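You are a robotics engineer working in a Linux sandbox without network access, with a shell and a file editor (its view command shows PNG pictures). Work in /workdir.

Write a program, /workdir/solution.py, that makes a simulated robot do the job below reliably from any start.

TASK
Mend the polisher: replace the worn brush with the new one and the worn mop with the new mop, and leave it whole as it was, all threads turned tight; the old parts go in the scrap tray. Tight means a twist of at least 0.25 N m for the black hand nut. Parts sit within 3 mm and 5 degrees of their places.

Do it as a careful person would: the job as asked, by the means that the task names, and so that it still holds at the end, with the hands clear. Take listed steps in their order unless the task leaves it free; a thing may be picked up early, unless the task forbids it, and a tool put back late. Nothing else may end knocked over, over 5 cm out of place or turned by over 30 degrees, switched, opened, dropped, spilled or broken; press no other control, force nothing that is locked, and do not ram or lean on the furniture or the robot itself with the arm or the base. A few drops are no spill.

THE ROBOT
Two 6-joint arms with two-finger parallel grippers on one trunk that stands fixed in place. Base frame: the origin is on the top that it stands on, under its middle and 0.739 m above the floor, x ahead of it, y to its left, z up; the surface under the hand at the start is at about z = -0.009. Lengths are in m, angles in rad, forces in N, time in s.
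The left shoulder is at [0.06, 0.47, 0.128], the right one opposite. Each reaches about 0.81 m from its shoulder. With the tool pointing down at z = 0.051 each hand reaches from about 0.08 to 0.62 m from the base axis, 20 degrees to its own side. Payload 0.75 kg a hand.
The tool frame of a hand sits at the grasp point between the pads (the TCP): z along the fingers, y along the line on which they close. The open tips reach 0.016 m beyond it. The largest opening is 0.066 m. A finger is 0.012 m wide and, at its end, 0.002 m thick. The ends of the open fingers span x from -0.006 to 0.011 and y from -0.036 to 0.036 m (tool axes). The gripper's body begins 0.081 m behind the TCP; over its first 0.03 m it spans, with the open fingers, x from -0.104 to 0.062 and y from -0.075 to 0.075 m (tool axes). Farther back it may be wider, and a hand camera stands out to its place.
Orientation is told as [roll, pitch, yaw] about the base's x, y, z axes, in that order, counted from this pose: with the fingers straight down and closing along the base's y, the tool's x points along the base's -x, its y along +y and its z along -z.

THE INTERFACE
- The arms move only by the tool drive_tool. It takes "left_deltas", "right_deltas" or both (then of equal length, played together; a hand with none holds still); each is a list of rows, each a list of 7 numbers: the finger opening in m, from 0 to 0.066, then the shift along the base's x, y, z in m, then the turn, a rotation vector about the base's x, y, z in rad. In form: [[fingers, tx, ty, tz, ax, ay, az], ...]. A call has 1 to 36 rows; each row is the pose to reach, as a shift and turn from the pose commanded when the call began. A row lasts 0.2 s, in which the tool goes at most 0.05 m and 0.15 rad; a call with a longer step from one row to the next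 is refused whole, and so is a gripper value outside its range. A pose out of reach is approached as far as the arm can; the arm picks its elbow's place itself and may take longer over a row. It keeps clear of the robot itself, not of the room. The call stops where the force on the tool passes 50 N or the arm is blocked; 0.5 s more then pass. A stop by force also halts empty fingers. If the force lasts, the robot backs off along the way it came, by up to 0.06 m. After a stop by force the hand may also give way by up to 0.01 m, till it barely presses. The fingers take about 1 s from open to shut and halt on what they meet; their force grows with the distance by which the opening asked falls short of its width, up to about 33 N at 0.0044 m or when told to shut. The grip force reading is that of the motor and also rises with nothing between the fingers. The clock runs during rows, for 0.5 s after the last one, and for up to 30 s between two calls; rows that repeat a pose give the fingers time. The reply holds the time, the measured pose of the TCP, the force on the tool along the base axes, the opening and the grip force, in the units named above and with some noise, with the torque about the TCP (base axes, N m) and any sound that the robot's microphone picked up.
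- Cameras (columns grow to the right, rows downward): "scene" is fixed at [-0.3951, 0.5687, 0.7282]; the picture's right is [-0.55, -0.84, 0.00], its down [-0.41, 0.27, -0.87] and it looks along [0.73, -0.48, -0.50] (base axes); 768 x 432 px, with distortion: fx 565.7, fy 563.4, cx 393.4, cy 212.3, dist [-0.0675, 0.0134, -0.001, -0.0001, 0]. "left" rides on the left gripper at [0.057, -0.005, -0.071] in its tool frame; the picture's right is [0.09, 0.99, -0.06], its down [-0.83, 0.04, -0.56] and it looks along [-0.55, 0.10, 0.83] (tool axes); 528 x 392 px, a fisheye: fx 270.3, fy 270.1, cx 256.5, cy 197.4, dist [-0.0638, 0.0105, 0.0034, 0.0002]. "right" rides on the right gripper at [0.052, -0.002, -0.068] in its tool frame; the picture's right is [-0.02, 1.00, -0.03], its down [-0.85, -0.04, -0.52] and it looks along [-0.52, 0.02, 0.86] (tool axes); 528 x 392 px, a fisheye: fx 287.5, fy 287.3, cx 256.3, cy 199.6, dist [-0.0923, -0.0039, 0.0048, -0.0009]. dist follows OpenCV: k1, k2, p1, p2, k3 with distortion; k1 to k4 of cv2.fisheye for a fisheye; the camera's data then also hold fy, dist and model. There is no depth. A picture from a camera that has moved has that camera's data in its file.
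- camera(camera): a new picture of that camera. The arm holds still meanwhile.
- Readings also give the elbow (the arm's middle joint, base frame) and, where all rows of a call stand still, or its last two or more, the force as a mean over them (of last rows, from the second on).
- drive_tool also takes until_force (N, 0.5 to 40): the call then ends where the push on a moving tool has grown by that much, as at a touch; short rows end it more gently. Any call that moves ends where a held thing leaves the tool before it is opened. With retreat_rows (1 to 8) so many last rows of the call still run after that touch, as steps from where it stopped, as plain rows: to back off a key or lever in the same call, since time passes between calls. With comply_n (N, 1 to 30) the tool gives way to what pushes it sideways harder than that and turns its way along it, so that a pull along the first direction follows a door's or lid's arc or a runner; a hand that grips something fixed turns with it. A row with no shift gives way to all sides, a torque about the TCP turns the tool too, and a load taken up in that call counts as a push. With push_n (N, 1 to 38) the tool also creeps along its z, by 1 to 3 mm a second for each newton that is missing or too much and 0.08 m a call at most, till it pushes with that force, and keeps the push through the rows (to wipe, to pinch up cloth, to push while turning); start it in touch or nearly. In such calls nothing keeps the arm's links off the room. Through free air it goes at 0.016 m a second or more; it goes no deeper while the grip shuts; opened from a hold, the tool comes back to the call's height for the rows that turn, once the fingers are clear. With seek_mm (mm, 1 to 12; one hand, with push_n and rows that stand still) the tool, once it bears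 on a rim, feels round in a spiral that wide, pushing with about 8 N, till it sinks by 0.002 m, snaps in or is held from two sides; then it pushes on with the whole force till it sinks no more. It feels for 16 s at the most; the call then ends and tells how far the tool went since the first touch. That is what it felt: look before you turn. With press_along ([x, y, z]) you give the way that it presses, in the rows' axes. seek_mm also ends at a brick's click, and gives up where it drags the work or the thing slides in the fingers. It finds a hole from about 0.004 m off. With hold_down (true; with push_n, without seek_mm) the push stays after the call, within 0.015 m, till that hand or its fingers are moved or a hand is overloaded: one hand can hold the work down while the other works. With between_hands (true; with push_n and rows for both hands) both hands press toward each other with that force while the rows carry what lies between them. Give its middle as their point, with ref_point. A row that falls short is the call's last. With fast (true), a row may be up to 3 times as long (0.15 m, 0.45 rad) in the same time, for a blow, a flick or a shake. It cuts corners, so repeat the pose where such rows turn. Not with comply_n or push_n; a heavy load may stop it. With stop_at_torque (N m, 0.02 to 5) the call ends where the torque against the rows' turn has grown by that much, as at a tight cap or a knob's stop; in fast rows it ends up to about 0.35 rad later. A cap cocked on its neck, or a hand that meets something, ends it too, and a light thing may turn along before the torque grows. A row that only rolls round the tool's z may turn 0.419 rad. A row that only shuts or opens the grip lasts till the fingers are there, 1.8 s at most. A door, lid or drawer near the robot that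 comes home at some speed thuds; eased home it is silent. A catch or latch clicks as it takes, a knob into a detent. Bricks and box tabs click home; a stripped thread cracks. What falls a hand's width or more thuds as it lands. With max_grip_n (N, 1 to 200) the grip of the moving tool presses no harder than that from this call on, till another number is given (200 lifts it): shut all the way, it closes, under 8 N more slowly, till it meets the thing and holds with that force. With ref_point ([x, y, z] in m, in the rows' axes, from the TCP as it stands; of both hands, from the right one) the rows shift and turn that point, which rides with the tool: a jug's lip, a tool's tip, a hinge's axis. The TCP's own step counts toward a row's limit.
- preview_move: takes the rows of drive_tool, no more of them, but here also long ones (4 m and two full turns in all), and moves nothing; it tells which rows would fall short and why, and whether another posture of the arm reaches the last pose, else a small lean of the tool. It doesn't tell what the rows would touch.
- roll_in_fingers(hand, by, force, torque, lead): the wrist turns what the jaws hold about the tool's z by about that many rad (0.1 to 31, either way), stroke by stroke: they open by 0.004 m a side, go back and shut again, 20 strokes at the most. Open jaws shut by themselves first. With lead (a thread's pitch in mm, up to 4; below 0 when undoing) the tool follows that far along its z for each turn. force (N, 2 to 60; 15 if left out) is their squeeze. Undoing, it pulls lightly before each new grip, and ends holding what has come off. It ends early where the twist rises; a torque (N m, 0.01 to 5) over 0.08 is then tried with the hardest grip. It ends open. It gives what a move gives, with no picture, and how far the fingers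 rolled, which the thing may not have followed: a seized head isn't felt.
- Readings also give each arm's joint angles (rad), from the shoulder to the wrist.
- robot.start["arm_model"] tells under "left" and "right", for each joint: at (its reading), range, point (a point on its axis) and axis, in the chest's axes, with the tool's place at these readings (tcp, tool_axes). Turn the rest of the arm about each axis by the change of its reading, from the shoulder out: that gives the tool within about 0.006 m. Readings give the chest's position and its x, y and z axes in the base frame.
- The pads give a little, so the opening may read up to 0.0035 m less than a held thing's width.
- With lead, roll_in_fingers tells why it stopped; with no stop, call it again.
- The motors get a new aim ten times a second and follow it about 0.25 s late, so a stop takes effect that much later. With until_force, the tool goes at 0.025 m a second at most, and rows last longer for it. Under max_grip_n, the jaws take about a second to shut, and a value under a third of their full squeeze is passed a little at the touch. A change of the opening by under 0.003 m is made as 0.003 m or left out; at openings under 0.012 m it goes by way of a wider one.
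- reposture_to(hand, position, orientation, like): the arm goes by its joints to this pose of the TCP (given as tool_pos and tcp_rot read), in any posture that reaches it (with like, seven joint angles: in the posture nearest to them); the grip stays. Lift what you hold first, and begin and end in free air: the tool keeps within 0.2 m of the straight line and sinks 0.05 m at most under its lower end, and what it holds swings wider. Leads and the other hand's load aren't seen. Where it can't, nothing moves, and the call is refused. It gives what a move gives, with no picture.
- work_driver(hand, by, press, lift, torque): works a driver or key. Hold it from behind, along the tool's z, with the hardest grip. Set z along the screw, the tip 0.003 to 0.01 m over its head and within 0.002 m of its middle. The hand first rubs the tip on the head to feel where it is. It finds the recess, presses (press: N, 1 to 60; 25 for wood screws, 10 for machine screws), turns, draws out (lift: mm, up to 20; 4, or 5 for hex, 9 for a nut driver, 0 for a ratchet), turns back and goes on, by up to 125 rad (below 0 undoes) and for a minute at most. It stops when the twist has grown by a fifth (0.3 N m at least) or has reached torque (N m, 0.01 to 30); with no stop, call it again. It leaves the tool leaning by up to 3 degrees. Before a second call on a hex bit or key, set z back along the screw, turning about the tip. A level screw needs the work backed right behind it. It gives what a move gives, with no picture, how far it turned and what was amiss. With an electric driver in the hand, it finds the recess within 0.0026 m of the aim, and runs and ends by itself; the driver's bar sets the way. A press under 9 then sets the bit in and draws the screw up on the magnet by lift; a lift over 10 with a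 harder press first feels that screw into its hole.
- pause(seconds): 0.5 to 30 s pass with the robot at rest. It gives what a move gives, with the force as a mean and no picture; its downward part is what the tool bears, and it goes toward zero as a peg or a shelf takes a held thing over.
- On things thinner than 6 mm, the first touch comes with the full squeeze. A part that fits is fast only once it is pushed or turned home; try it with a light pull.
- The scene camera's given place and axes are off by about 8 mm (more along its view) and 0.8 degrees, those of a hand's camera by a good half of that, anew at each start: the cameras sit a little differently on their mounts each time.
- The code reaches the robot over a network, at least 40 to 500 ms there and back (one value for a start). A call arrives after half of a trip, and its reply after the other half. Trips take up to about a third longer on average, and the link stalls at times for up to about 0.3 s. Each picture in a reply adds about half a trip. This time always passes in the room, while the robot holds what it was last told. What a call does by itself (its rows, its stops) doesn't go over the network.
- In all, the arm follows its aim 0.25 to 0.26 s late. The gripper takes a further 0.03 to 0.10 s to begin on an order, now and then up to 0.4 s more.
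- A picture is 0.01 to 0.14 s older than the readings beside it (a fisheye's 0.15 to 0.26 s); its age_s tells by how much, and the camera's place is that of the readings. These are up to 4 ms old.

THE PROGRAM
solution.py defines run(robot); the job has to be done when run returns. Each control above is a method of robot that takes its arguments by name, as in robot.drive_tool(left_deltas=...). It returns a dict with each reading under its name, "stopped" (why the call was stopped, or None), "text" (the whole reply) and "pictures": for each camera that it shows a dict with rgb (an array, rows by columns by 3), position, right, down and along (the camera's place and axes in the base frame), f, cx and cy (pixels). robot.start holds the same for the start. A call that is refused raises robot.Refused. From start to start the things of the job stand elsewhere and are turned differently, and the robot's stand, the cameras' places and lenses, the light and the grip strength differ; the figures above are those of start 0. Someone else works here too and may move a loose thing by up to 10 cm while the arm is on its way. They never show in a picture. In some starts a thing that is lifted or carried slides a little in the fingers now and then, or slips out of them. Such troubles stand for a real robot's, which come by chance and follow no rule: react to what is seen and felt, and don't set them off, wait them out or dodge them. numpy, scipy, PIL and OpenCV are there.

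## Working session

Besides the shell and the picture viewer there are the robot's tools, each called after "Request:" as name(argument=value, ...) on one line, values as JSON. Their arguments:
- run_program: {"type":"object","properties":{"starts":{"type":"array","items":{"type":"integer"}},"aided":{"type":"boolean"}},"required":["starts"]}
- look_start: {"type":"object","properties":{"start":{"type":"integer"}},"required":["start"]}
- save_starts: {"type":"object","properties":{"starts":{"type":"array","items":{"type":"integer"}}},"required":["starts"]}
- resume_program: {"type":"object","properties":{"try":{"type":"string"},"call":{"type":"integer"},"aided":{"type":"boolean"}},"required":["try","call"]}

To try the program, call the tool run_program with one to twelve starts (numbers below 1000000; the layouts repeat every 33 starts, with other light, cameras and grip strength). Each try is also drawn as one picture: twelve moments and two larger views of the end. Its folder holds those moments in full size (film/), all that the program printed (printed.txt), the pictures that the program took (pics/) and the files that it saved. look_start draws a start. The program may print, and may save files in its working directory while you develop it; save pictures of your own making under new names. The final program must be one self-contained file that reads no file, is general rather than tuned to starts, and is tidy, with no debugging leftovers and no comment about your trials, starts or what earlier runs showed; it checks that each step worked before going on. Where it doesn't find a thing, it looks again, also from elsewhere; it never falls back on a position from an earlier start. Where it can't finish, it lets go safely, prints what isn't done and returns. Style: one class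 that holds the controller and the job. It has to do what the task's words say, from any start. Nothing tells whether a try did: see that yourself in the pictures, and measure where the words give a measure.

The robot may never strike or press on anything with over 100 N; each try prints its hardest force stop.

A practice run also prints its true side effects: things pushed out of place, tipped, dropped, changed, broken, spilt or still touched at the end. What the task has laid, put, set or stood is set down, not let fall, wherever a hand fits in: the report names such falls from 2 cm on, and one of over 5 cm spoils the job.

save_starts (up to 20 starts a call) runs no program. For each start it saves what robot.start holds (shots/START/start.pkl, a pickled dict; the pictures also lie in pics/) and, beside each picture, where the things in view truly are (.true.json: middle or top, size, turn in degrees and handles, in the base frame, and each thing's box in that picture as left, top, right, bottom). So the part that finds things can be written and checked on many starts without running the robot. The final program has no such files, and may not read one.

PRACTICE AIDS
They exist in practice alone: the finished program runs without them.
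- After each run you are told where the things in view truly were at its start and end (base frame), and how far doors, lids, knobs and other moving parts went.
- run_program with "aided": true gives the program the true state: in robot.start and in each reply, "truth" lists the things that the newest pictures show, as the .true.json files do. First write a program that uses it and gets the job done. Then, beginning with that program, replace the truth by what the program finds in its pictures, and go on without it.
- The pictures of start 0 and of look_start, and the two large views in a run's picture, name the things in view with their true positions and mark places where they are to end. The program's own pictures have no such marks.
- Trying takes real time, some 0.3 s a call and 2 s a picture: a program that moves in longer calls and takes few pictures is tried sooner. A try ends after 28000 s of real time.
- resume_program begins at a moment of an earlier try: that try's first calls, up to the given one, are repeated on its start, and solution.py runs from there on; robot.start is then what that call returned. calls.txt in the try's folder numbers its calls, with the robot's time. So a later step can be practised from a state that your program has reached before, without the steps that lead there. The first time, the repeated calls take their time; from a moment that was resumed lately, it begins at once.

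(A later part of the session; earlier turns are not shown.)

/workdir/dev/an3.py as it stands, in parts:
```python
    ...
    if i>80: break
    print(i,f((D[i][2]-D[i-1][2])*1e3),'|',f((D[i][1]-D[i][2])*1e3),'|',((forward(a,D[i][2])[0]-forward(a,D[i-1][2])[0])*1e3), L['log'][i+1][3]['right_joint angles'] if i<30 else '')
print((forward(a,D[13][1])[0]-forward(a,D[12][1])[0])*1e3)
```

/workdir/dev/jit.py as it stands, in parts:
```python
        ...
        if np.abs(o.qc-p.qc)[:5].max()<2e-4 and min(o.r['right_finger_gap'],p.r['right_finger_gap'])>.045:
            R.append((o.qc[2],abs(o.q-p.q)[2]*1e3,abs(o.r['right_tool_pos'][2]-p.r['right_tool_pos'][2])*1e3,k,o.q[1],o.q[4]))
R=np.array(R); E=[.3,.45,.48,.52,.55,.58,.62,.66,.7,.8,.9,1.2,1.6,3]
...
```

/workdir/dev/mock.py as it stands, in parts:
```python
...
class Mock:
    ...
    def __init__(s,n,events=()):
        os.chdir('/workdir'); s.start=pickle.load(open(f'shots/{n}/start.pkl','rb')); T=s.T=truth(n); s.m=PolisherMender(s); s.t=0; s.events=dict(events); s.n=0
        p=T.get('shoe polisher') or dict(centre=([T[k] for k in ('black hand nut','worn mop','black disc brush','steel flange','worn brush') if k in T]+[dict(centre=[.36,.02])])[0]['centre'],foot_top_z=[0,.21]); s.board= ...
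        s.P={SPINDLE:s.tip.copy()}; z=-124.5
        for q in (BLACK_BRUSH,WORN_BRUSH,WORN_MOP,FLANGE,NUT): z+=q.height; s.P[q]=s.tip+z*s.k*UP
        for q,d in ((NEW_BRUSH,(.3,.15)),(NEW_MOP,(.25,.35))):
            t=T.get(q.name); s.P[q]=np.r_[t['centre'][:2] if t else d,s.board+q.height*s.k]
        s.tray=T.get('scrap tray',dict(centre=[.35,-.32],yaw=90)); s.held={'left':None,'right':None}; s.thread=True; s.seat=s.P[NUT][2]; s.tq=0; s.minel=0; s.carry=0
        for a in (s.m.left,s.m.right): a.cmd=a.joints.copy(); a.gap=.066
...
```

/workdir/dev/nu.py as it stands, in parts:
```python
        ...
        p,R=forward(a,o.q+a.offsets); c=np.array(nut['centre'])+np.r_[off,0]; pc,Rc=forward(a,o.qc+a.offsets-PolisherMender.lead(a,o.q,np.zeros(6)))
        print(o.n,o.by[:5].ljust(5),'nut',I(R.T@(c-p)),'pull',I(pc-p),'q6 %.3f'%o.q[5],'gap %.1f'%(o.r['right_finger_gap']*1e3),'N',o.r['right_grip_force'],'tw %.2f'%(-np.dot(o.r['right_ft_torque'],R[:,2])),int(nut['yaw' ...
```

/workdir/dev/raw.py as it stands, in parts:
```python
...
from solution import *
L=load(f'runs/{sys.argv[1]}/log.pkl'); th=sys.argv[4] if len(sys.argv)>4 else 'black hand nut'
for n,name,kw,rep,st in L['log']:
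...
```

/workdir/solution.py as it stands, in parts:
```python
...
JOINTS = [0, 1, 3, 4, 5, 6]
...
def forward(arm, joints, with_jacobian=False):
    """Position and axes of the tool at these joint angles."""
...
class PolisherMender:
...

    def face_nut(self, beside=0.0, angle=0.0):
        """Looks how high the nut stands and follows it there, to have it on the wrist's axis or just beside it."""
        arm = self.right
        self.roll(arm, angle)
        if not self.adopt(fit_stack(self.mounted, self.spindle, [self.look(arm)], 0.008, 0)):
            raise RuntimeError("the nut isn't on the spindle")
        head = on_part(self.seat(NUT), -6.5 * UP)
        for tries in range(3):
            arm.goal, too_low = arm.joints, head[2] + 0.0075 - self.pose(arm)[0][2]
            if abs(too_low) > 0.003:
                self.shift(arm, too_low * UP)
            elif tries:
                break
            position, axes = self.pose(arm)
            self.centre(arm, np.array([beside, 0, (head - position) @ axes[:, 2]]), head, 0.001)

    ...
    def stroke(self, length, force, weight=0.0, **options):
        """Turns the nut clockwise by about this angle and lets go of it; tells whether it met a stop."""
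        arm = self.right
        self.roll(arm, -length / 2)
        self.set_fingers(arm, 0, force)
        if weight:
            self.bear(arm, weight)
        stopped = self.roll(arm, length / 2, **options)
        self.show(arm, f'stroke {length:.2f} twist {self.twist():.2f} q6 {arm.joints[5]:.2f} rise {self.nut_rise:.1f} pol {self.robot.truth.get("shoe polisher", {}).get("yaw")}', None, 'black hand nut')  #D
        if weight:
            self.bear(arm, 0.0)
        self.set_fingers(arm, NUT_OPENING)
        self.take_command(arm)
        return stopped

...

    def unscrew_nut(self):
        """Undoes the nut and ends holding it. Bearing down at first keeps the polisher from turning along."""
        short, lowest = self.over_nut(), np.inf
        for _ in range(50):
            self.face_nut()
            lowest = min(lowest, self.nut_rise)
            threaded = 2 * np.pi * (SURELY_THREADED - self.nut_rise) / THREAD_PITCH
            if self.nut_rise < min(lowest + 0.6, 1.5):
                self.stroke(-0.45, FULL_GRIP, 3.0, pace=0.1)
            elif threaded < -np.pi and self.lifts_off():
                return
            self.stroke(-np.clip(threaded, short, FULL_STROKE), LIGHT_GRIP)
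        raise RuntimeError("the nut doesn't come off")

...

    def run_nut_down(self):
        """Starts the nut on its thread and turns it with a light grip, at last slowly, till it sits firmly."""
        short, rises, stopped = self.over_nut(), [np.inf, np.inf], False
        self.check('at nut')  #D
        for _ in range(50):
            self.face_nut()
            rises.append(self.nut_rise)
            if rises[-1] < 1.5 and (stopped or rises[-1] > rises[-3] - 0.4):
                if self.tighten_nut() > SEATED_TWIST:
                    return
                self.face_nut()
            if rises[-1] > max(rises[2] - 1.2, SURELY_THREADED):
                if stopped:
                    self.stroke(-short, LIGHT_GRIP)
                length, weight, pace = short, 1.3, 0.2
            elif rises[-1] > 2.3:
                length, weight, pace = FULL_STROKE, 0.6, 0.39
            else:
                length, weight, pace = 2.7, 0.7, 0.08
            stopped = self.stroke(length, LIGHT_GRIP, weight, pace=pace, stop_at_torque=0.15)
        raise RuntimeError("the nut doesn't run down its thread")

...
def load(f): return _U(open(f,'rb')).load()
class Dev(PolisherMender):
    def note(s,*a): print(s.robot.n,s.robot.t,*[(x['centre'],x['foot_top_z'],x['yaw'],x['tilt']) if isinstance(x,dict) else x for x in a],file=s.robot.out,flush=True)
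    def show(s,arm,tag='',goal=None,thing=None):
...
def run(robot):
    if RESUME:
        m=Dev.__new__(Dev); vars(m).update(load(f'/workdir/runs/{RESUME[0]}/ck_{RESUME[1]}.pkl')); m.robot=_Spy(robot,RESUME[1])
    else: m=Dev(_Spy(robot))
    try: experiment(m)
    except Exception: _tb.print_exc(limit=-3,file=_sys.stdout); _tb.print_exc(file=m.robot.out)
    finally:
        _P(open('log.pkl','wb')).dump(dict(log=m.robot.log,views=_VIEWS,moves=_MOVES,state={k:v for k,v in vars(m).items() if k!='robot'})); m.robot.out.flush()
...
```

```bash
cd /workdir && cat > dev/zj.py <<'E'
import sys,glob; sys.path.insert(0,'/workdir')
from solution import *
out=[]
for run in sorted(sum((glob.glob(f'runs/{g}_*') for g in sys.argv[1:]),[])):
    L=load(run+'/log.pkl'); a=L['state']['right']; prev=None; D=[]; Q=[]; H={'unscrew_nut':[],'run_nut_down':[]}; LE=[]; V={v['n']:v for v in L['views']}; sp=None; P=[]
    for n,name,kw,rep,st in L['log']:
        if n in V: sp=V[n]['spindle']
        if 'right_tool_pos' not in rep: continue
        T={x['name']:x for x in rep.get('truth') or []}
        if 'black disc brush' in T: P.append(T['black disc brush']['centre'])
        q=np.array(rep['right_joint angles'])[JOINTS]; z=rep['right_tool_pos'][2]
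        if 'face_nut' in st and 'centre' in st: D.append(z-prev)
        k=[k for k in H if k in st]
        if 'stroke' in st and 'roll' in st and rep['right_finger_gap']<.04 and k and 'black hand nut' in T:
            p,R=forward(a,q+a.offsets); s=sp[6]; Q.append(q[2]); LE.append(np.arccos(-R[2,2]))
            dz=sp[2]-(T['black disc brush']['foot_top_z'][1]+.0905*s) if 'black disc brush' in T else 0
            H[k[0]].append(p[2]-(T['black hand nut']['foot_top_z'][1]+dz-.0065*s)-.0075)
        prev=z
    out.append((np.mean(LE),run[5:],np.min(Q),np.mean(Q),1e3*np.std(D),[np.percentile(np.array(h or [0])*1e3,[0,50,100]).round().astype(int).tolist() for h in H.values()],1e3*np.linalg.norm(np.subtract(P[-1],P[0]))))
for o in sorted(out): print('%.2f %s elbow %.2f %.2f jit %.1f height err %s moved %.0f'%o)
E
python dev/zj.py 026 027 031
```

```text
0.01 026_start28 elbow 0.85 0.92 jit 0.7 height err [[-4, 0, 2], [-2, 0, 4]] moved 1
0.01 026_start31 elbow 0.78 0.85 jit 0.5 height err [[-3, 0, 3], [-7, -3, 0]] moved 0
0.01 031_start46 elbow 0.45 0.55 jit 2.0 height err [[-5, -2, 5], [-11, -2, 4]] moved 2
0.01 027_start24 elbow 0.45 0.51 jit 2.1 height err [[-8, -3, 2], [-3, 1, 7]] moved 1
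0.02 031_start59 elbow 0.68 0.89 jit 0.8 height err [[-4, 0, 2], [-2, 1, 3]] moved 1
0.02 027_start5 elbow 0.40 0.51 jit 2.3 height err [[-7, -3, -2], [-6, -3, 4]] moved 1
0.02 031_start36 elbow 0.86 1.05 jit 0.7 height err [[-6, -2, 0], [-3, 0, 4]] moved 0
0.02 026_start16 elbow 0.48 0.63 jit 1.3 height err [[-10, -1, 2], [-3, 0, 5]] moved 1
0.03 026_start27 elbow 0.46 0.58 jit 2.9 height err [[-8, -3, 5], [-3, 0, 2]] moved 0
0.03 031_start63 elbow 0.42 0.49 jit 2.9 height err [[-10, 0, 6], [0, 0, 0]] moved 2
0.03 027_start26 elbow 0.50 0.88 jit 1.0 height err [[-6, -2, -1], [-4, 0, 4]] moved 0
0.03 027_start16 elbow 0.45 0.61 jit 1.3 height err [[-4, 0, 5], [-5, -1, 6]] moved 0
0.03 031_start35 elbow 0.92 1.08 jit 0.8 height err [[-2, 2, 3], [-4, 0, 4]] moved 1
0.03 027_start21 elbow 0.47 0.55 jit 2.6 height err [[-6, -2, 7], [-6, 0, 2]] moved 1
0.04 031_start34 elbow 0.46 0.53 jit 2.2 height err [[-8, -3, 0], [-7, -3, 3]] moved 1
0.04 027_start25 elbow 0.50 0.67 jit 0.9 height err [[-5, 0, 2], [-1, 2, 6]] moved 1
0.04 027_start11 elbow 0.48 0.79 jit 0.7 height err [[-5, 0, 3], [-2, 1, 3]] moved 1
0.04 031_start47 elbow 0.67 1.02 jit 1.0 height err [[-7, -2, 4], [-3, 0, 1]] moved 1
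0.05 026_start19 elbow 0.46 0.56 jit 2.3 height err [[-7, -2, -1], [-9, -4, 1]] moved 0
0.06 027_start30 elbow 0.41 0.59 jit 1.7 height err [[-10, -2, 1], [-4, 0, 4]] moved 1
0.06 031_start40 elbow 0.45 0.57 jit 2.5 height err [[-8, 1, 3], [-5, 0, 7]] moved 1
0.07 026_start18 elbow 0.43 0.60 jit 0.8 height err [[-8, -1, 3], [-5, 0, 5]] moved 1
0.09 026_start20 elbow 0.50 0.63 jit 1.9 height err [[-3, 0, 5], [-7, -1, 5]] moved 1
0.10 027_start32 elbow 0.46 0.52 jit 1.9 height err [[-9, -3, 3], [-7, -5, -1]] moved 1
0.12 026_start15 elbow 0.45 0.52 jit 2.9 height err [[-10, -4, 0], [-12, -4, 1]] moved 1
0.13 027_start23 elbow 0.43 0.52 jit 3.3 height err [[-13, -7, 2], [-9, -2, 7]] moved 9
0.14 027_start29 elbow 0.37 0.50 jit 2.2 height err [[-7, 3, 8], [-3, -1, 3]] moved 1
0.14 031_start62 elbow 0.45 0.52 jit 2.7 height err [[-9, -4, 10], [-12, -7, -2]] moved 21
0.15 031_start56 elbow 0.43 0.51 jit 2.9 height err [[-12, -1, 10], [-13, -6, 7]] moved 10
0.16 031_start33 elbow 0.43 0.52 jit 2.1 height err [[-11, -2, 3], [-17, -3, 9]] moved 1
0.23 031_start50 elbow 0.38 0.52 jit 3.1 height err [[-10, -5, 2], [-10, -2, 7]] moved 3
```

```bash
cd /workdir && cat src/a_head.py
```

```text
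"""Mends the polisher: swaps its worn brush and mop for new ones and tightens the hand nut.

Each arm first calibrates its joints and its camera from a few pictures. Parts are then found
by fitting their outlines to the pictures. The right hand does all the work at the spindle; the
left hand brings the new parts to a free place on the table that both can reach.
"""
from dataclasses import dataclass
from itertools import cycle
from types import SimpleNamespace

import cv2
import numpy as np
from scipy.spatial.transform import Rotation

UP = np.array([0.0, 0.0, 1.0])
FINGERS_DOWN = np.diag([-1.0, 1.0, -1.0])
JOINTS = [0, 1, 3, 4, 5, 6]
DEAD_BAND = np.array([1.8, 3.0, 4.0, 2.0, 2.0, 1.0]) * 1e-3
LOAD_BAND = np.array([0.0, 16.0, 10.0, 0.0, 0.0, 0.0]) * 1e-3
SAG = np.array([0.0, -30.0, -28.0, 0.0, 0.0, 0.0]) * 1e-3
LEAST_STEP = np.array([0.5, 2.0, 2.0, 1.5, 1.0, 1.0]) * 1e-3
WIDE_OPEN = 0.066
FINGER_TIP = np.array([0.003, 0.0, 0.0157])
TIP_HALF_WIDTH = 0.005
WRIST_TO_TCP = 0.2
ARM_LENGTH = 0.6057
ELBOW_RADIUS = 0.32
ELBOW_ANGLE = 0.275
ELBOW_ROOM = 0.066
MOST_WRIST_BEND = 2.13
HAND_BODY = np.array([[-0.107, -0.078, -0.25], [0.068, 0.078, -0.075]])
CARRY_HEIGHT = 0.1
POLISHER_BERTH = 0.19
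TRUNK_BERTH = 0.12
BOARD_THICKNESS = 0.009
SPINDLE_HEIGHT = 206.5
SURELY_THREADED = 5.0
THREAD_PITCH = 1.5
FULL_STROKE = 5.8
NUT_OPENING = 0.056
LIGHT_GRIP = 12
FULL_GRIP = 200
GRIP_ANGLES = (-0.28, -0.05, 0.18, -0.2, 0.03)
SEATED_TWIST = 0.25
LEAST_TWIST = 0.35
FIRM_TWIST = 0.44
TIGHT_TWIST = 0.52
MOST_TRIES = 8


@dataclass(eq=False)
class Shape:
    """A round part in mm at scale 1, with z = 0 at its top.

    A tier is a cylinder (radius, bottom, top, depth of its six lobes), and a ring is a further
    visible circle (radius, z). A mark (radius, z, weight) is a circle that is redder or, with a
    weight below 0, less red than the rest; together the marks are at least as red as the tint.
    Tiers that belong to the cover only hide the part.
    """
    name: str
    tiers: tuple
    rings: tuple = ()
    marks: tuple = ()
    tint: float = -0.3
    cover: tuple = ()

    @property
    def height(self):
        return -self.tiers[-1][1]

    @property
    def radius(self):
        return max(tier[0] for tier in self.tiers)

    def raised(self, by):
        return Shape(self.name, tuple((r, low + by, high + by, lobes) for r, low, high, lobes in self.tiers),
                     tuple((r, z + by) for r, z in self.rings))


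SPINDLE = Shape("spindle", ((3.9, -1.5, 0, 0), (4.8, -19, -2.5, 0), (5.6, -90, -21, 0)))
NUT = Shape("hand nut", ((17.6, -13, 0, 0.03), (11.5, -19, -13, 0)), ((4.9, 0),), ((11, 0, -1),))
FLANGE = Shape("flange", ((13.15, -9.5, 0, 0), (20.5, -12, -9.5, 0)), ((6, 0),), NUT.marks)
NEW_MOP = Shape("new mop", ((15.5, -11.6, 0, 0), (47.3, -30, -12, 0)), ((6, 0), (21.2, -11.6)),
                ((18.4, -11.6, 1), (34, -12, -1)), 0.25)
WORN_MOP = Shape("worn mop", (NEW_MOP.tiers[0], (41.8, -30, -12, 0)), NEW_MOP.rings, NEW_MOP.marks, 0.15)
NEW_BRUSH = Shape("new brush", ((15.5, -12, 0, 0), (45.8, -34, -13.5, 0)), ((6, 0), (26.9, -12)),
                  ((36, -13.5, 1), (21, -12, -0.5), (65, -34, -0.5)), 0.12)
WORN_BRUSH = Shape("worn brush", (NEW_BRUSH.tiers[0], (39, -34, -13.5, 0)), NEW_BRUSH.rings)
BLACK_BRUSH = Shape("black brush", NEW_BRUSH.tiers, NEW_BRUSH.rings)
LOOK_ALIKES = ((NUT, FLANGE), (NEW_MOP, WORN_MOP), (NEW_BRUSH, WORN_BRUSH))
STACK_BOTTOM = -124.5
TRAY_SIZE = np.array([0.25, 0.13])
PARKING = {NUT: (0.115, -0.185), FLANGE: (0.115, -0.115)}
HANDOVER = (0.125, 0.02)


def stack_top(parts):
    return STACK_BOTTOM + sum(part.height for part in parts)


def stack_of(parts):
    """The spindle with the upper two of these parts, as one shape with z = 0 at the spindle's tip."""
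    layers = [SPINDLE] + [part.raised(stack_top(parts[:k + 1])) for k, part in enumerate(parts)][-2:]
    return Shape("polisher", sum((layer.tiers for layer in layers), ()), sum((layer.rings for layer in layers), ()))


def unit(v):
    return v / np.maximum(np.linalg.norm(v, axis=-1, keepdims=True), 1e-12)


def turn(vector):
    return cv2.Rodrigues(np.asarray(vector, float))[0]


def turn_vector(matrix):
    return Rotation.from_matrix(matrix).as_rotvec()


def turn_onto(a, b):
    """The smallest rotation that takes direction a to direction b."""
    axis = np.cross(a, b)
    return turn(unit(axis) * np.arctan2(np.linalg.norm(axis), np.dot(a, b)))


def orthonormal(columns):
    u, _, v = np.linalg.svd(np.array(columns, float).T)
    return u @ v


def tool_axes(heading, lean=0.0, roll=0.0):
    """Fingers down, rolled about their length, then leaning with their tips toward the heading."""
    return turn(heading * UP) @ turn([0, -lean, 0]) @ turn(roll * UP) @ FINGERS_DOWN


def kept_off(point, middle, berth):
    """The point, moved straight away from the middle if it is nearer than the berth."""
    return middle + unit(point - middle) * max(np.linalg.norm(point - middle), berth)


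def lattice(*axes):
    return np.stack(np.meshgrid(*axes, indexing="ij"), -1)


def span(half, step):
    count = int(round(half / step))
    return np.arange(-count, count + 1) * step


def forward(arm, joints, with_jacobian=False):
    """Position and axes of the tool at these joint angles."""
    rot, shift, axes, points = np.eye(3), arm.chest, [], []
    for axis, point, angle in zip(arm.axes, arm.points, joints - arm.model_joints):
        axes.append(rot @ axis)
        points.append(rot @ point + shift)
        step = turn(axis * angle)
        shift = shift + rot @ (point - step @ point)
        rot = rot @ step
    pose = rot @ arm.model_tcp + shift, rot @ arm.model_axes
    if with_jacobian:
        return *pose, np.hstack([np.cross(axes, pose[0] - np.array(points)), axes]).T
    return pose


def inverse(arm, position, axes, joints):
    """The joint angles for a tool pose, in the posture of the given ones."""
    for _ in range(60):
        at, rot, jacobian = forward(arm, joints, True)
        error = np.r_[position - at, turn_vector(axes @ rot.T)]
        if np.linalg.norm(error) < 1e-6:
            if np.all((joints > arm.limits[:, 0]) & (joints < arm.limits[:, 1])):
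                return joints
            break
        step = np.linalg.solve(jacobian.T @ jacobian + 1e-6 * np.eye(6), jacobian.T @ error)
        joints = joints + step * min(1.0, 0.3 / np.abs(step).max())
        joints[2] = max(joints[2], 0.3)
    raise RuntimeError(f"the {arm.side} hand can't reach {np.round(position, 3)}")


def leaned(arm, position, axes, lean):
    return turn(lean * np.cross(unit((position - arm.shoulder) * [1, 1, 0]), UP)) @ axes


def needed_lean(arm, position, axes, margin=0.0):
    """The least further lean that keeps the wrist in its range and the elbow bent and off the wall."""
    for lean in sorted(span(0.8, 0.005), key=abs):
        along = leaned(arm, position, axes, lean)[:, 2]
        wrist = position - WRIST_TO_TCP * along - arm.shoulder
        reach = np.linalg.norm(wrist)
        if reach < ARM_LENGTH - 0.005 - margin:
            fold = np.arccos(reach / ARM_LENGTH)
            slope = np.arcsin(wrist[2] / reach) + fold + ELBOW_ANGLE
            elbow = arm.shoulder[1] + ELBOW_RADIUS * np.cos(slope) * unit(wrist[:2])[1]
            bend = np.arccos(wrist @ along / reach) - fold
            if elbow > -abs(arm.shoulder[1]) - ELBOW_ROOM + margin and bend < MOST_WRIST_BEND - 8 * margin:
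                return lean
    raise RuntimeError(f"the {arm.side} hand can't reach {np.round(position, 3)}")


def in_steps(start, poses, pace):
    """Poses a row apart on the straight ways from the start through the given ones."""
    steps = []
    for (at, rot), (position, axes) in zip([start] + poses, poses):
        shift, twist = position - at, turn_vector(axes @ rot.T)
        count = int(max(np.linalg.norm(shift) / pace, np.linalg.norm(twist) / 0.1) + 0.999)
        steps += [(at + part * shift, turn(part * twist) @ rot) for part in np.linspace(0, 1, count + 1)[1:]]
    return steps or [start]


def with_halfway_rows(arm, commands):
    """The commands, with one more halfway wherever a step is too long for a row."""
    rows = []
    for last, command in zip([arm.command] + commands, commands):
        (at, rot), (position, axes) = forward(arm, last), forward(arm, command)
        shift = np.linalg.norm(position - at)
        if shift > 0.045 or shift > 0.001 and np.linalg.norm(turn_vector(axes @ rot.T)) > 0.14:
            rows.append((last + command) / 2)
        rows.append(command)
    return rows


def fisheye_gain(lens, angle):
    k, square = lens["dist"], angle * angle
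    return 1 + square * (k[0] + square * (k[1] + square * (k[2] + square * k[3])))


def project(view, points):
    lens, local = view.lens, (points - view.eye) @ view.axes
    radius = np.hypot(local[..., 0], local[..., 1]) + 1e-12
    angle = np.minimum(np.arctan2(radius, local[..., 2]), 1.5)
    spread = (angle * fisheye_gain(lens, angle) / radius)[..., None]
    return local[..., :2] * spread * [lens["f"], lens["fy"]] + [lens["cx"], lens["cy"]]


def sight_lines(lens, pixels):
    """Unit rays through these pixels, in the camera's axes."""
    flat = (pixels - [lens["cx"], lens["cy"]]) / [lens["f"], lens["fy"]]
    angle = radius = np.linalg.norm(flat, axis=-1, keepdims=True)
    for _ in range(12):
        angle = radius / fisheye_gain(lens, angle)
    return np.concatenate([unit(flat) * np.sin(angle), np.cos(angle)], -1)


def sample(image, pixels, mode=cv2.INTER_LINEAR):
    return cv2.remap(image, pixels.astype(np.float32), None, mode)


def tone(rgb):
    """A lightly smoothed picture in which the grain is about as strong in light and shade."""
    return cv2.GaussianBlur(16 * np.sqrt(rgb.astype(np.float32) + 4), (0, 0), 0.9)


def redness(colours):
    return np.log((colours[..., 0] + 6) / (colours[..., 1] + 6))


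def edge_field(image):
    """Per pixel, the doubled angle of the edge's normal as a vector up to 1 long."""
    soft = cv2.GaussianBlur(image, (0, 0), 0.8)
    gx, gy = cv2.Sobel(soft, -1, 1, 0) / 8, cv2.Sobel(soft, -1, 0, 1) / 8
    xx, yy, xy = (gx * gx).sum(2), (gy * gy).sum(2), (gx * gy).sum(2)
    return np.dstack([xx - yy, 2 * xy]) / (xx + yy + 16)[..., None]


def edge_normals(view, points, tangents):
    pixels = project(view, points)
    return pixels, unit(project(view, points + 1e-4 * tangents) - pixels)[..., ::-1] * [1, -1]


def nearest_edges(view, pixels, normals, reach):
    """How far along each normal the picture's edge lies, and how much to trust it."""
    steps = np.arange(-reach - 1, reach + 1.01, 0.25)
    line = pixels[:, None] + normals[:, None] * steps[:, None]
    profile = sample(view.tone, line, cv2.INTER_CUBIC)
    slope = np.linalg.norm(profile[:, 4:] - profile[:, :-4], axis=2)
    peaks = slope[:, 1:-1] * (slope[:, 1:-1] > slope[:, :-2]) * (slope[:, 1:-1] >= slope[:, 2:])
    steps = steps[3:-3]
    best = (np.sqrt(peaks) / (1 + (steps / reach) ** 2)).argmax(1)
    strength = peaks[np.arange(len(best)), best] ** 2
    return steps[best], strength / (strength + 25) * sample(view.clear, line, cv2.INTER_NEAREST).min(1)


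def circle(radius, z, lobes=0.0):
    angles = np.linspace(0, 2 * np.pi, 48, endpoint=False)
    radii = radius * (1 + lobes * np.cos(6 * angles))
    points = np.c_[radii * np.cos(angles), radii * np.sin(angles), np.full(48, z)]
    return points, unit(np.roll(points, -1, 0) - np.roll(points, 1, 0))


def part_axes(state):
    """A part's state is its top's middle (3), its tilt (2), its turn and its scale."""
    return turn([state[3], state[4], 0]) @ turn(state[5] * UP)


def on_part(state, points):
    return state[:3] + 1e-3 * state[6] * np.asarray(points) @ part_axes(state).T


def outline(shape, state, view):
    """Points on the shape's edges that it doesn't hide from the camera, and their tangents."""
    eye = (view.eye - state[:3]) @ part_axes(state) / (1e-3 * state[6])
    curves = [circle(*ring) for ring in shape.rings]
    for radius, bottom, top, lobes in shape.tiers:
        curves += [circle(radius, bottom, lobes), circle(radius, top, lobes)]
        rim = curves[-1][0][:, :2]
        side = unit(rim - eye[:2]) @ [eye[1], -eye[0]]
        heights = np.linspace(bottom, top, max(6, int((top - bottom) / 2)))[1:-1, None]
        if np.hypot(*eye[:2]) > 1.5 * radius:
            curves += [(np.r_[rim[k], 0] + heights * UP, UP + 0 * heights)
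                       for k in (side.argmin(), side.argmax())]
    points, tangents = (np.concatenate(column) for column in zip(*curves))
    ray = eye - points
    rise = np.where(np.abs(ray[:, 2]) < 1e-6, 1e-6, ray[:, 2])
    closest = -(points[:, :2] * ray[:, :2]).sum(1) / (ray[:, :2] ** 2).sum(1)
    seen = np.ones(len(points), bool)
    for radius, bottom, top, lobes in shape.tiers + shape.cover:
        ends = (np.array([[bottom], [top]]) - 0.2 - points[:, 2]) / rise
        first, last = np.maximum(ends.min(0), 0), ends.max(0)
        passing = points + ray * np.clip(closest, first, last)[:, None]
        seen &= (last <= first) | (np.hypot(passing[:, 0], passing[:, 1]) > radius * (0.99 - lobes))
    return points[seen], tangents[seen] @ part_axes(state).T


def agreement(shape, state, views, shifts=np.zeros((1, 3))):
    """How well the pictures' edges follow the outline (0 to 1), for each shift of the part."""
    total, shown, count = 0.0, 0.0, 0
    for view in views:
        points, tangents = (column[::2] for column in outline(shape, state, view))
        points = on_part(state, points)
        x, y = edge_normals(view, points, tangents)[1].T
        pixels = project(view, points + shifts[:, None])
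        field = sample(view.field, pixels)
        total = total + field[..., 0] @ (x * x - y * y) + field[..., 1] @ (2 * x * y)
        shown = shown + sample(view.clear, pixels, cv2.INTER_NEAREST).sum(1)
        count += len(points)
    return total / np.maximum(shown, 0.6 * count)


def colouring(shape, state, views, shifts=np.zeros((1, 3))):
    """How plainly the pictures show the shape's coloured marks, for each shift of the part."""
    total = np.zeros(len(shifts))
    for radius, z, weight in shape.marks:
        points = on_part(state, circle(radius, z)[0][::3]) + shifts[:, None]
        colours, shown = map(np.array, zip(*(plan_view(view, points) for view in views)))
        total += weight * (redness(colours) * shown).sum((0, 2)) / np.maximum(shown.sum((0, 2)), 8)
    return total


def best_shift(shape, state, views, across, upward, step):
    shifts = lattice(span(across, step), span(across, step), span(upward, step)).reshape(-1, 3)
    scores = [agreement(shape, state, views, some) + 0.3 * colouring(shape, state, views, some)
              for some in np.array_split(shifts, len(shifts) // 4000 + 1)]
    return state + np.r_[shifts[np.concatenate(scores).argmax()], np.zeros(4)]


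def refine(shape, state, views, doubt, reaches=(5, 4, 3, 3, 2, 2, 2)):
    """Draws the outline onto the pictures' edges; doubt is how far each number may be off."""
    first, doubt = state, np.asarray(doubt) + 1e-7
    for reach in reaches:
        matrix, vector = np.eye(7), (first - state) / doubt
        for view in views:
            points, tangents = outline(shape, state, view)
            pixels, normals = edge_normals(view, on_part(state, points), tangents)
            error, trust = nearest_edges(view, pixels, normals, reach)
            slopes = np.array([((project(view, on_part(state + nudge, points)) - pixels) * normals).sum(1)
                               for nudge in np.diag(1e-3 * doubt)]) * 1e3
            weighted = slopes * trust / (1 + (error / (0.35 * reach)) ** 2)
            matrix, vector = matrix + weighted @ slopes.T, vector + weighted @ error
        state = state + doubt * np.linalg.solve(matrix, vector)
    return state


def fit_stack(parts, state, views, across, upward, scale_doubt=0.0):
    """Fits the spindle with these parts on it: how well they fit, its state and the nut's top."""
    shape, top = stack_of([part for part in parts if part is not NUT]), stack_top(parts)
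    shape.cover = NUT.raised(top + 3).tiers * (NUT in parts)
    state = best_shift(shape, state, views[::1 + len(views) // 4], across, upward, 0.002)
    state = refine(shape, state, views, [0.01, 0.01, 0.3 * upward, 0, 0, 0, scale_doubt])
    fit = SimpleNamespace(parts=parts, state=state, score=agreement(shape, state, views)[0])
    if NUT in parts:
        seated = np.r_[on_part(state, top * UP), 0, 0, 0, state[6]]
        rises, turns = np.arange(-2, 18, 0.5)[:, None] * 1e-3 * UP, np.arange(8) * np.pi / 24
        scores = np.array([agreement(NUT, seated + yaw * np.eye(7)[5], views, rises) for yaw in turns])
        yaw, rise = np.unravel_index(scores.argmax(), scores.shape)
        nut = refine(NUT, seated + np.r_[rises[rise], 0, 0, turns[yaw], 0], views,
                     [0, 0, 0.002, 0, 0, 0.1, 0], (3, 2, 2))
        fit.score = min(fit.score, agreement(NUT, nut, views)[0])
        fit.nut_top, state[5] = nut[2], nut[5]
        fit.nut = agreement(NUT, nut, views)[0]  #D
    return fit


def finger_edges(gap):
    """Points and tangents on the outline of the finger ends, in tool axes."""
    corner = np.array([-1.9, 0, 15.7])
    lines = [(corner, [7.9, 0, 15.7], 8), (corner, [-6.9, 0, -14.3], 12),
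             ([7.9, 2.1, 15.7], [13.1, 12.4, -9.3], 12)]
    points = np.concatenate([np.linspace(a, b, n + 4)[2:-2] for a, b, n in lines]) * 1e-3 + [0, gap / 2, 0]
    tangents = np.concatenate([np.tile(unit(np.subtract(b, a)), (n, 1)) for a, b, n in lines])
    return np.r_[points, points * [1, -1, 1]], np.r_[tangents, tangents * [1, -1, 1]]


def unhidden(camera, gap, size):
    """Marks the pixels inside the lens's circle that the fingers don't cover."""
    clear = np.zeros(size, np.uint8)
    cv2.circle(clear, (int(camera.lens["cx"]), int(camera.lens["cy"])), 262, 1, -1)
    clear[:3] = clear[-3:] = clear[:, :3] = clear[:, -3:] = 0
    finger = np.array([[-3, 0, 16.5], [9, 0, 16.5], [9, 3.5, 16.5], [19, 24, -30], [24, 45, -40],
                       [-9, 0, -20], [-14, 0, -60], [-14, 45, -60]]) * 1e-3 + [0, gap / 2 - 0.0005, 0]
    for side in (1, -1):
        corners = project(camera, finger * [1, side, 1]).round().astype(np.int32)
        cv2.fillConvexPoly(clear, cv2.convexHull(corners), 0)
    return clear


def matched_rays(views):
    """For each spot that two pictures share: both pictures' numbers, both rays and a weight."""
    finder = cv2.SIFT_create(1200, contrastThreshold=0.015, enable_precise_upscale=True)
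    spots, matches = [], []
    for view in views:
        keys, looks = finder.detectAndCompute(cv2.cvtColor(view.rgb, cv2.COLOR_RGB2GRAY), view.clear)
        spots.append((keys, np.sqrt(looks / looks.sum(1, keepdims=True))) if len(keys) > 1 else None)
    for a, b in zip(*np.tril_indices(len(views), -1)):
        if spots[a] and spots[b]:
            for best, second in cv2.BFMatcher().knnMatch(spots[a][1], spots[b][1], k=2):
                here, there = spots[a][0][best.queryIdx], spots[b][0][best.trainIdx]
                if best.distance < 0.8 * second.distance and np.hypot(*np.subtract(here.pt, there.pt)) > 5:
                    matches.append((a, b, here.pt, there.pt, 1 / np.hypot(1, here.size / 6)))
    if len(matches) < 100:
        raise RuntimeError("the pictures show too little to calibrate the arm")
    a, b, here, there, weight = map(np.array, zip(*matches))
    return a, b, sight_lines(views[0].lens, here), sight_lines(views[0].lens, there), weight


def plan_view(view, points):
    """The colours that the picture shows at these points, and which of them it does show."""
    pixels = project(view, points)
    return sample(view.tone, pixels) ** 2 / 256, sample(view.clear, pixels, cv2.INTER_NEAREST) > 0


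def crispness(view, ground):
    """How crisp an edge the picture shows at each point of a grid, or -1 where it shows nothing."""
    colours, shown = plan_view(view, ground)
    shade = np.log(colours + 6)
    detail = np.linalg.norm(cv2.GaussianBlur(shade, (0, 0), 0.6) - cv2.GaussianBlur(shade, (0, 0), 1.3), axis=2)
    return np.where(cv2.erode(shown * 1.0, np.ones((9, 9))), cv2.GaussianBlur(detail, (0, 0), 0.8), -1)
```

```bash
cd /workdir && cat src/b_motion.py
```

```text
class PolisherMender:
    """The arms' controller and the job. Poses are true ones, in the calibrated frame of their arm."""

    def __init__(self, robot):
        self.robot = robot
        self.left, self.right = self.new_arm("left", 0.3), self.new_arm("right", 0.0)
        self.spindle = np.array([0.0, 0, 0, 0, 0, 0, 0.975])
        self.board = 0.0
        self.nut_rise = 0.0
        self.grip_angles = cycle(GRIP_ANGLES)
        self.mounted = [BLACK_BRUSH, WORN_BRUSH, WORN_MOP, FLANGE, NUT]
        self.places = {}
        self.tray = None

    @property
    def scale(self):
        return self.spindle[6]

    def height(self, part):
        return 1e-3 * self.scale * part.height

    # Readings and motion

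    def new_arm(self, side, easy_lean):
        start = self.robot.start
        model, picture = start["arm_model"][side], start["pictures"][side]
        arm = SimpleNamespace(
            side=side, chest=np.array([0, 0, start["chest position"][2]]),
            axes=unit(np.array(model["axis"])[JOINTS]), points=np.array(model["point"])[JOINTS],
            limits=np.array(model["range"])[JOINTS],
            model_joints=np.array(model["at"])[JOINTS], model_tcp=np.array(model["tcp"]),
            model_axes=orthonormal(model["tool_axes"]), offsets=np.zeros(6),
            opening=WIDE_OPEN, easy_lean=easy_lean, trims=np.zeros((2, 6)), command_known=False, held=None)
        arm.shoulder = arm.points[1] + arm.chest
        arm.points[5] = arm.model_tcp
        arm.axes[5] = arm.model_axes[:, 2] * np.sign(arm.model_axes[:, 2] @ arm.axes[5])
        self.read(arm, start)
        arm.command = arm.goal = arm.joints
        position, axes = self.pose(arm)
        arm.camera = SimpleNamespace(
            lens={key: picture[key] for key in ("f", "fy", "cx", "cy", "dist")},
            eye=axes.T @ (picture["position"] - position),
            axes=axes.T @ orthonormal([picture["right"], picture["down"], picture["along"]]))
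        return arm

    @staticmethod
    def read(arm, reply):
        """Keeps the readings; the tool's pose sharpens the coarsely told joint angles."""
        joints = np.array(reply[f"{arm.side}_joint angles"])[JOINTS]
        axes = Rotation.from_euler("xyz", reply[f"{arm.side}_tcp_rot"]).as_matrix() @ FINGERS_DOWN
        at, rot, jacobian = forward(arm, joints, True)
        error = np.r_[reply[f"{arm.side}_tool_pos"] - at, turn_vector(axes @ rot.T)]
        weighted = jacobian.T * np.repeat([12.0, 1.0], 3)
        arm.joints = joints + np.linalg.solve(weighted @ jacobian + np.eye(6), weighted @ error)
        arm.gap = reply[f"{arm.side}_finger_gap"]
        arm.force = np.array(reply[f"{arm.side}_wrist_force"])
        arm.torque = np.array(reply[f"{arm.side}_ft_torque"])

    @staticmethod
    def pose(arm):
        return forward(arm, arm.joints + arm.offsets)

    @staticmethod
    def heading(arm, point):
        return np.arctan2(point[1] - arm.shoulder[1], point[0] - arm.shoulder[0])

    def drive(self, arm, commands, **options):
        """Sends one row for each set of joint angles; tells whether a torque stop ended them."""
        commands = with_halfway_rows(arm, commands)
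        for first in range(0, len(commands), 36):
            origin, axes = forward(arm, arm.command)
            poses = [forward(arm, joints) for joints in commands[first:first + 36]]
            rows = [[float(value) for value in (arm.opening, *(at - origin), *turn_vector(rot @ axes.T))]
                    for at, rot in poses]
            reply = self.robot.drive_tool(**{f"{arm.side}_deltas": rows}, **options)
            self.read(arm, reply)
            arm.command, stopped = commands[first + len(rows) - 1], reply["stopped"] or ""
            if "out of reach" in reply["text"]:
                stopped = f"the {arm.side} hand fell short of its aim"
            if stopped:
                self.forget_commands()
            if arm.held and (arm.gap < 0.015 or "left the tool" in stopped):
                part, arm.held = arm.held.part, None
                self.places[part] = np.r_[self.pose(arm)[0][:2], self.board]
                raise RuntimeError(f"the {part.name} slipped out of the fingers")
            if "the torque grew" in stopped:
                return True
            if stopped:
                raise RuntimeError(stopped)
        return False

    def forget_commands(self):
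        """After a stop, both arms are commanded to about where they stand."""
        for arm in (self.left, self.right):
            arm.command, arm.goal, arm.command_known = arm.joints, arm.joints, False

    def command_pose(self, arm, position, axes):
        """Rows count from the commanded pose; where that isn't known, this commands one outright."""
        arm.command = inverse(arm, position, axes, arm.joints)
        self.read(arm, self.robot.reposture_to(
            hand=arm.side, position=position.tolist(), like=np.insert(arm.command, 2, 0).tolist(),
            orientation=Rotation.from_matrix(axes @ FINGERS_DOWN).as_euler("xyz").tolist()))
        arm.goal, arm.command_known = arm.joints, True

    def take_command(self, arm):
        if not arm.command_known:
            self.command_pose(arm, *forward(arm, arm.joints + self.lead(arm, arm.joints, np.zeros(6))))

    @staticmethod
    def lead(arm, joints, way):
        """How far each joint's command has to lie ahead of it, for its sag and its friction."""
        position, axes = forward(arm, joints)
        load = np.hypot(*(position - WRIST_TO_TCP * axes[:, 2] - arm.shoulder)[:2])
        return load * SAG + way * (DEAD_BAND + load * LOAD_BAND) + np.where(way > 0, *arm.trims) * (way != 0)

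    def follow(self, arm, path, learn=0.0, **options):
        """Runs through joint readings. In free air, a part of what they fall short by is learnt."""
        commands, turned_at, way = [], arm.goal, np.zeros(6)
        for joints in path:
            moved = joints - turned_at
            way = np.where(np.abs(moved) > LEAST_STEP, np.sign(moved), way)
            turned_at = np.where(moved * way > 0, joints, turned_at)
            commands.append(joints + np.where(way, self.lead(arm, joints, way), arm.command - arm.goal))
        arm.goal = path[-1]
        stopped = self.drive(arm, commands + commands[-1:], **options)
        if learn:
            learnt = learn * (arm.goal - arm.joints) * [way > 0, way < 0]
            arm.trims, arm.goal = np.clip(arm.trims + learnt, -0.012, 0.012), arm.joints
        return stopped

    def route(self, arm, poses, pace=0.03, free=True):
        """Moves the tool in straight lines through these poses."""
        self.take_command(arm)
        path = [arm.goal + arm.offsets]
        start = forward(arm, path[0])
        poses = [(at, leaned(arm, at, rot, needed_lean(arm, at, rot))) for at, rot in in_steps(start, poses, pace)]
        for pose in in_steps(start, poses, pace):
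            path.append(inverse(arm, *pose, path[-1]))
        self.follow(arm, np.array(path[1:]) - arm.offsets, 0.3 * free)

    def line(self, arm, position, axes, pace=0.03, free=True):
        self.route(arm, [(position, axes)], pace, free)

    def shift(self, arm, by, pace=0.01):
        """Moves the tool on where it may touch something; tells how far it stays behind."""
        position, axes = forward(arm, arm.goal + arm.offsets)
        self.line(arm, position + by, axes, pace, free=False)
        return (position + by - self.pose(arm)[0]) @ unit(by)

    def bear(self, arm, weight):
        """Bears down where the hand is: at 1 it is about to sink against its friction, at -1 to rise."""
        arm.goal = arm.joints
        self.drive(arm, [arm.joints + self.lead(arm, arm.joints, weight * np.array([0, 1, 1, 0, 0, 0]))])

    def roll(self, arm, angle, pace=0.39, **options):
        """Turns the wrist alone to this angle, clockwise as seen from above."""
        count = int(abs(angle - arm.goal[5]) / pace) + 1
        path = np.linspace(arm.goal, np.r_[arm.goal[:5], angle], count + 1)[1:]
        return self.follow(arm, path, **options)

    def lean_for(self, arm, point):
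        """How far the fingers lean outward at this point: more where the arm is stretched."""
        lean = np.clip(2.5 * (np.hypot(*(point - arm.shoulder)[:2]) - 0.26), -0.25, arm.easy_lean)
        return lean + needed_lean(arm, point, tool_axes(self.heading(arm, point), lean), 0.004)

    def travel(self, arm, position, axes=None):
        """Goes up, across and down to a pose, round the polisher if that is in the way."""
        if axes is None:
            axes = tool_axes(self.heading(arm, position), self.lean_for(arm, position))
        at, rot = self.pose(arm)
        length = np.linalg.norm((position - at)[:2])
        height = CARRY_HEIGHT if length > 0.04 else max(at[2], position[2])
        first, last = np.maximum(at, [-1, -1, height]), np.maximum(position, [-1, -1, height])
        part = np.clip((self.spindle[:2] - at[:2]) @ (position - at)[:2] / (length ** 2 + 1e-9), 0, 1)
        passing = first + part * (last - first)
        if self.near_polisher(at, 0.1) or self.near_polisher(position, 0.1):
            part = POLISHER_BERTH / max(length, POLISHER_BERTH)
            part = part if first[2] > last[2] else 1 - part
            passing = np.maximum(first + part * (last - first), [-1, -1, max(first[2], last[2])])
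        elif 0 < part < 1 and passing[2] < self.spindle[2] + 0.03:
            passing[:2] = kept_off(passing[:2], self.spindle[:2], POLISHER_BERTH)
        between = turn(part * turn_vector(axes @ rot.T)) @ rot
        self.route(arm, [(first, rot), (passing, between), (last, axes), (position, axes)])

    def near_polisher(self, point, within):
        return np.linalg.norm(point[:2] - self.spindle[:2]) < within

    def centre(self, arm, point, target, within):
        """Brings a point that rides with the tool over the target, by the two joints that stick least."""
        way = np.zeros(6)
        for _ in range(10):
            position, axes, jacobian = forward(arm, arm.joints + arm.offsets, True)
            error = (target - position - axes @ point)[:2]
            if np.linalg.norm(error) < within:
                break
            levers = jacobian[:3] + np.cross(jacobian[3:].T, axes @ point).T
            step = np.zeros(6)
            step[[0, 4]] = np.linalg.solve(levers[:2, [0, 4]], error)
            step[np.abs(step) * np.linalg.norm(levers, axis=0) < 0.7 * within] = 0
            before, way = way, np.where(step, np.sign(step), way)
            self.drive(arm, [arm.command + 0.8 * step + 0.7 * DEAD_BAND * (way - before)] * 2)
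        arm.goal = arm.joints

    def set_fingers(self, arm, opening, force=FULL_GRIP):
        arm.opening, arm.held = min(opening, WIDE_OPEN), None
        self.drive(arm, [arm.command], max_grip_n=force)

    # Seeing

    def look(self, arm):
        rgb = np.ascontiguousarray(self.robot.camera(camera=arm.side)["pictures"][arm.side]["rgb"], np.uint8)
        return self.place_view(arm, SimpleNamespace(rgb=rgb, tone=tone(rgb), lens=arm.camera.lens,
                                                    joints=arm.joints, gap=arm.gap))

    @staticmethod
    def place_view(arm, view):
        position, axes = forward(arm, view.joints + arm.offsets)
        view.eye, view.axes = position + axes @ arm.camera.eye, axes @ arm.camera.axes
        view.clear = unhidden(arm.camera, view.gap, view.rgb.shape[:2])
        view.field = edge_field(view.tone) * view.clear[..., None]
        return view

    def calibrate(self, arm, views):
        """Finds the joints' offsets and the camera's seat.

        They are those at which rays to the same spot meet and the fingers are where they are seen.
        """
        a, b, rays_a, rays_b, weight = matched_rays(views)
        told = arm.camera
        blend = np.mean([view.tone for view in views], 0)
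        fingers = SimpleNamespace(tone=blend, clear=np.ones(blend.shape[:2], np.uint8), **vars(told))
        points, tangents = finger_edges(WIDE_OPEN)
        shifts = lattice(*[span(0.012, 0.0008)] * 3).reshape(-1, 3)
        x, y = edge_normals(fingers, points, tangents)[1].T
        field = sample(edge_field(blend / 2), project(fingers, points - shifts[:, None]))
        shift = shifts[(field[..., 0] @ (x * x - y * y) + field[..., 1] @ (2 * x * y)).argmax()]
        pixels, normals = edge_normals(fingers, points - shift, tangents)
        beside, trust = nearest_edges(fingers, pixels, normals, 3)

        def unpack(values):
            return np.r_[0, values[:5]], SimpleNamespace(lens=told.lens, eye=told.eye + values[5:8],
                                                         axes=turn(values[8:]) @ told.axes)

        def misfit(values):
            offsets, camera = unpack(values)
            at, rot = map(np.array, zip(*(forward(arm, view.joints + offsets) for view in views)))
            eyes, axes = at + rot @ camera.eye, rot @ camera.axes
            first, second = np.einsum("nij,nj->ni", axes[a], rays_a), np.einsum("nij,nj->ni", axes[b], rays_b)
            plane, other = np.cross(eyes[a] - eyes[b], first), np.cross(eyes[a] - eyes[b], second)
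            apart = (plane * second).sum(1) / np.sqrt((plane ** 2 + other ** 2).sum(1))
            off_finger = ((project(camera, points) - pixels) * normals).sum(1) - beside
            return np.r_[told.lens["f"] * weight * apart, trust * off_finger]

        doubt = np.r_[0.006, 0.006, [0.05] * 3, [0.004] * 3, [0.005] * 3]
        values = np.r_[np.zeros(5), shift, np.zeros(3)]
        for slack in np.repeat([15, 5, 1.5, 0.7, 0.5], 4):
            error = misfit(values)
            slopes = np.array([misfit(values + nudge) - error for nudge in np.diag(1e-3 * doubt)]) * 1e3
            weighted = slopes / (slack + error ** 2 / slack) ** 2
            values = values - doubt * np.linalg.solve(weighted @ slopes.T + np.eye(11),
                                                      weighted @ error + values / doubt)
        if np.mean(np.abs(misfit(values)) < 0.7) < 0.25:
            raise RuntimeError(f"the {arm.side} arm's pictures don't agree with each other")
        arm.offsets, arm.camera = unpack(values)
        arm.limits = arm.limits + arm.offsets[:, None]
        return [self.place_view(arm, view) for view in views]
```

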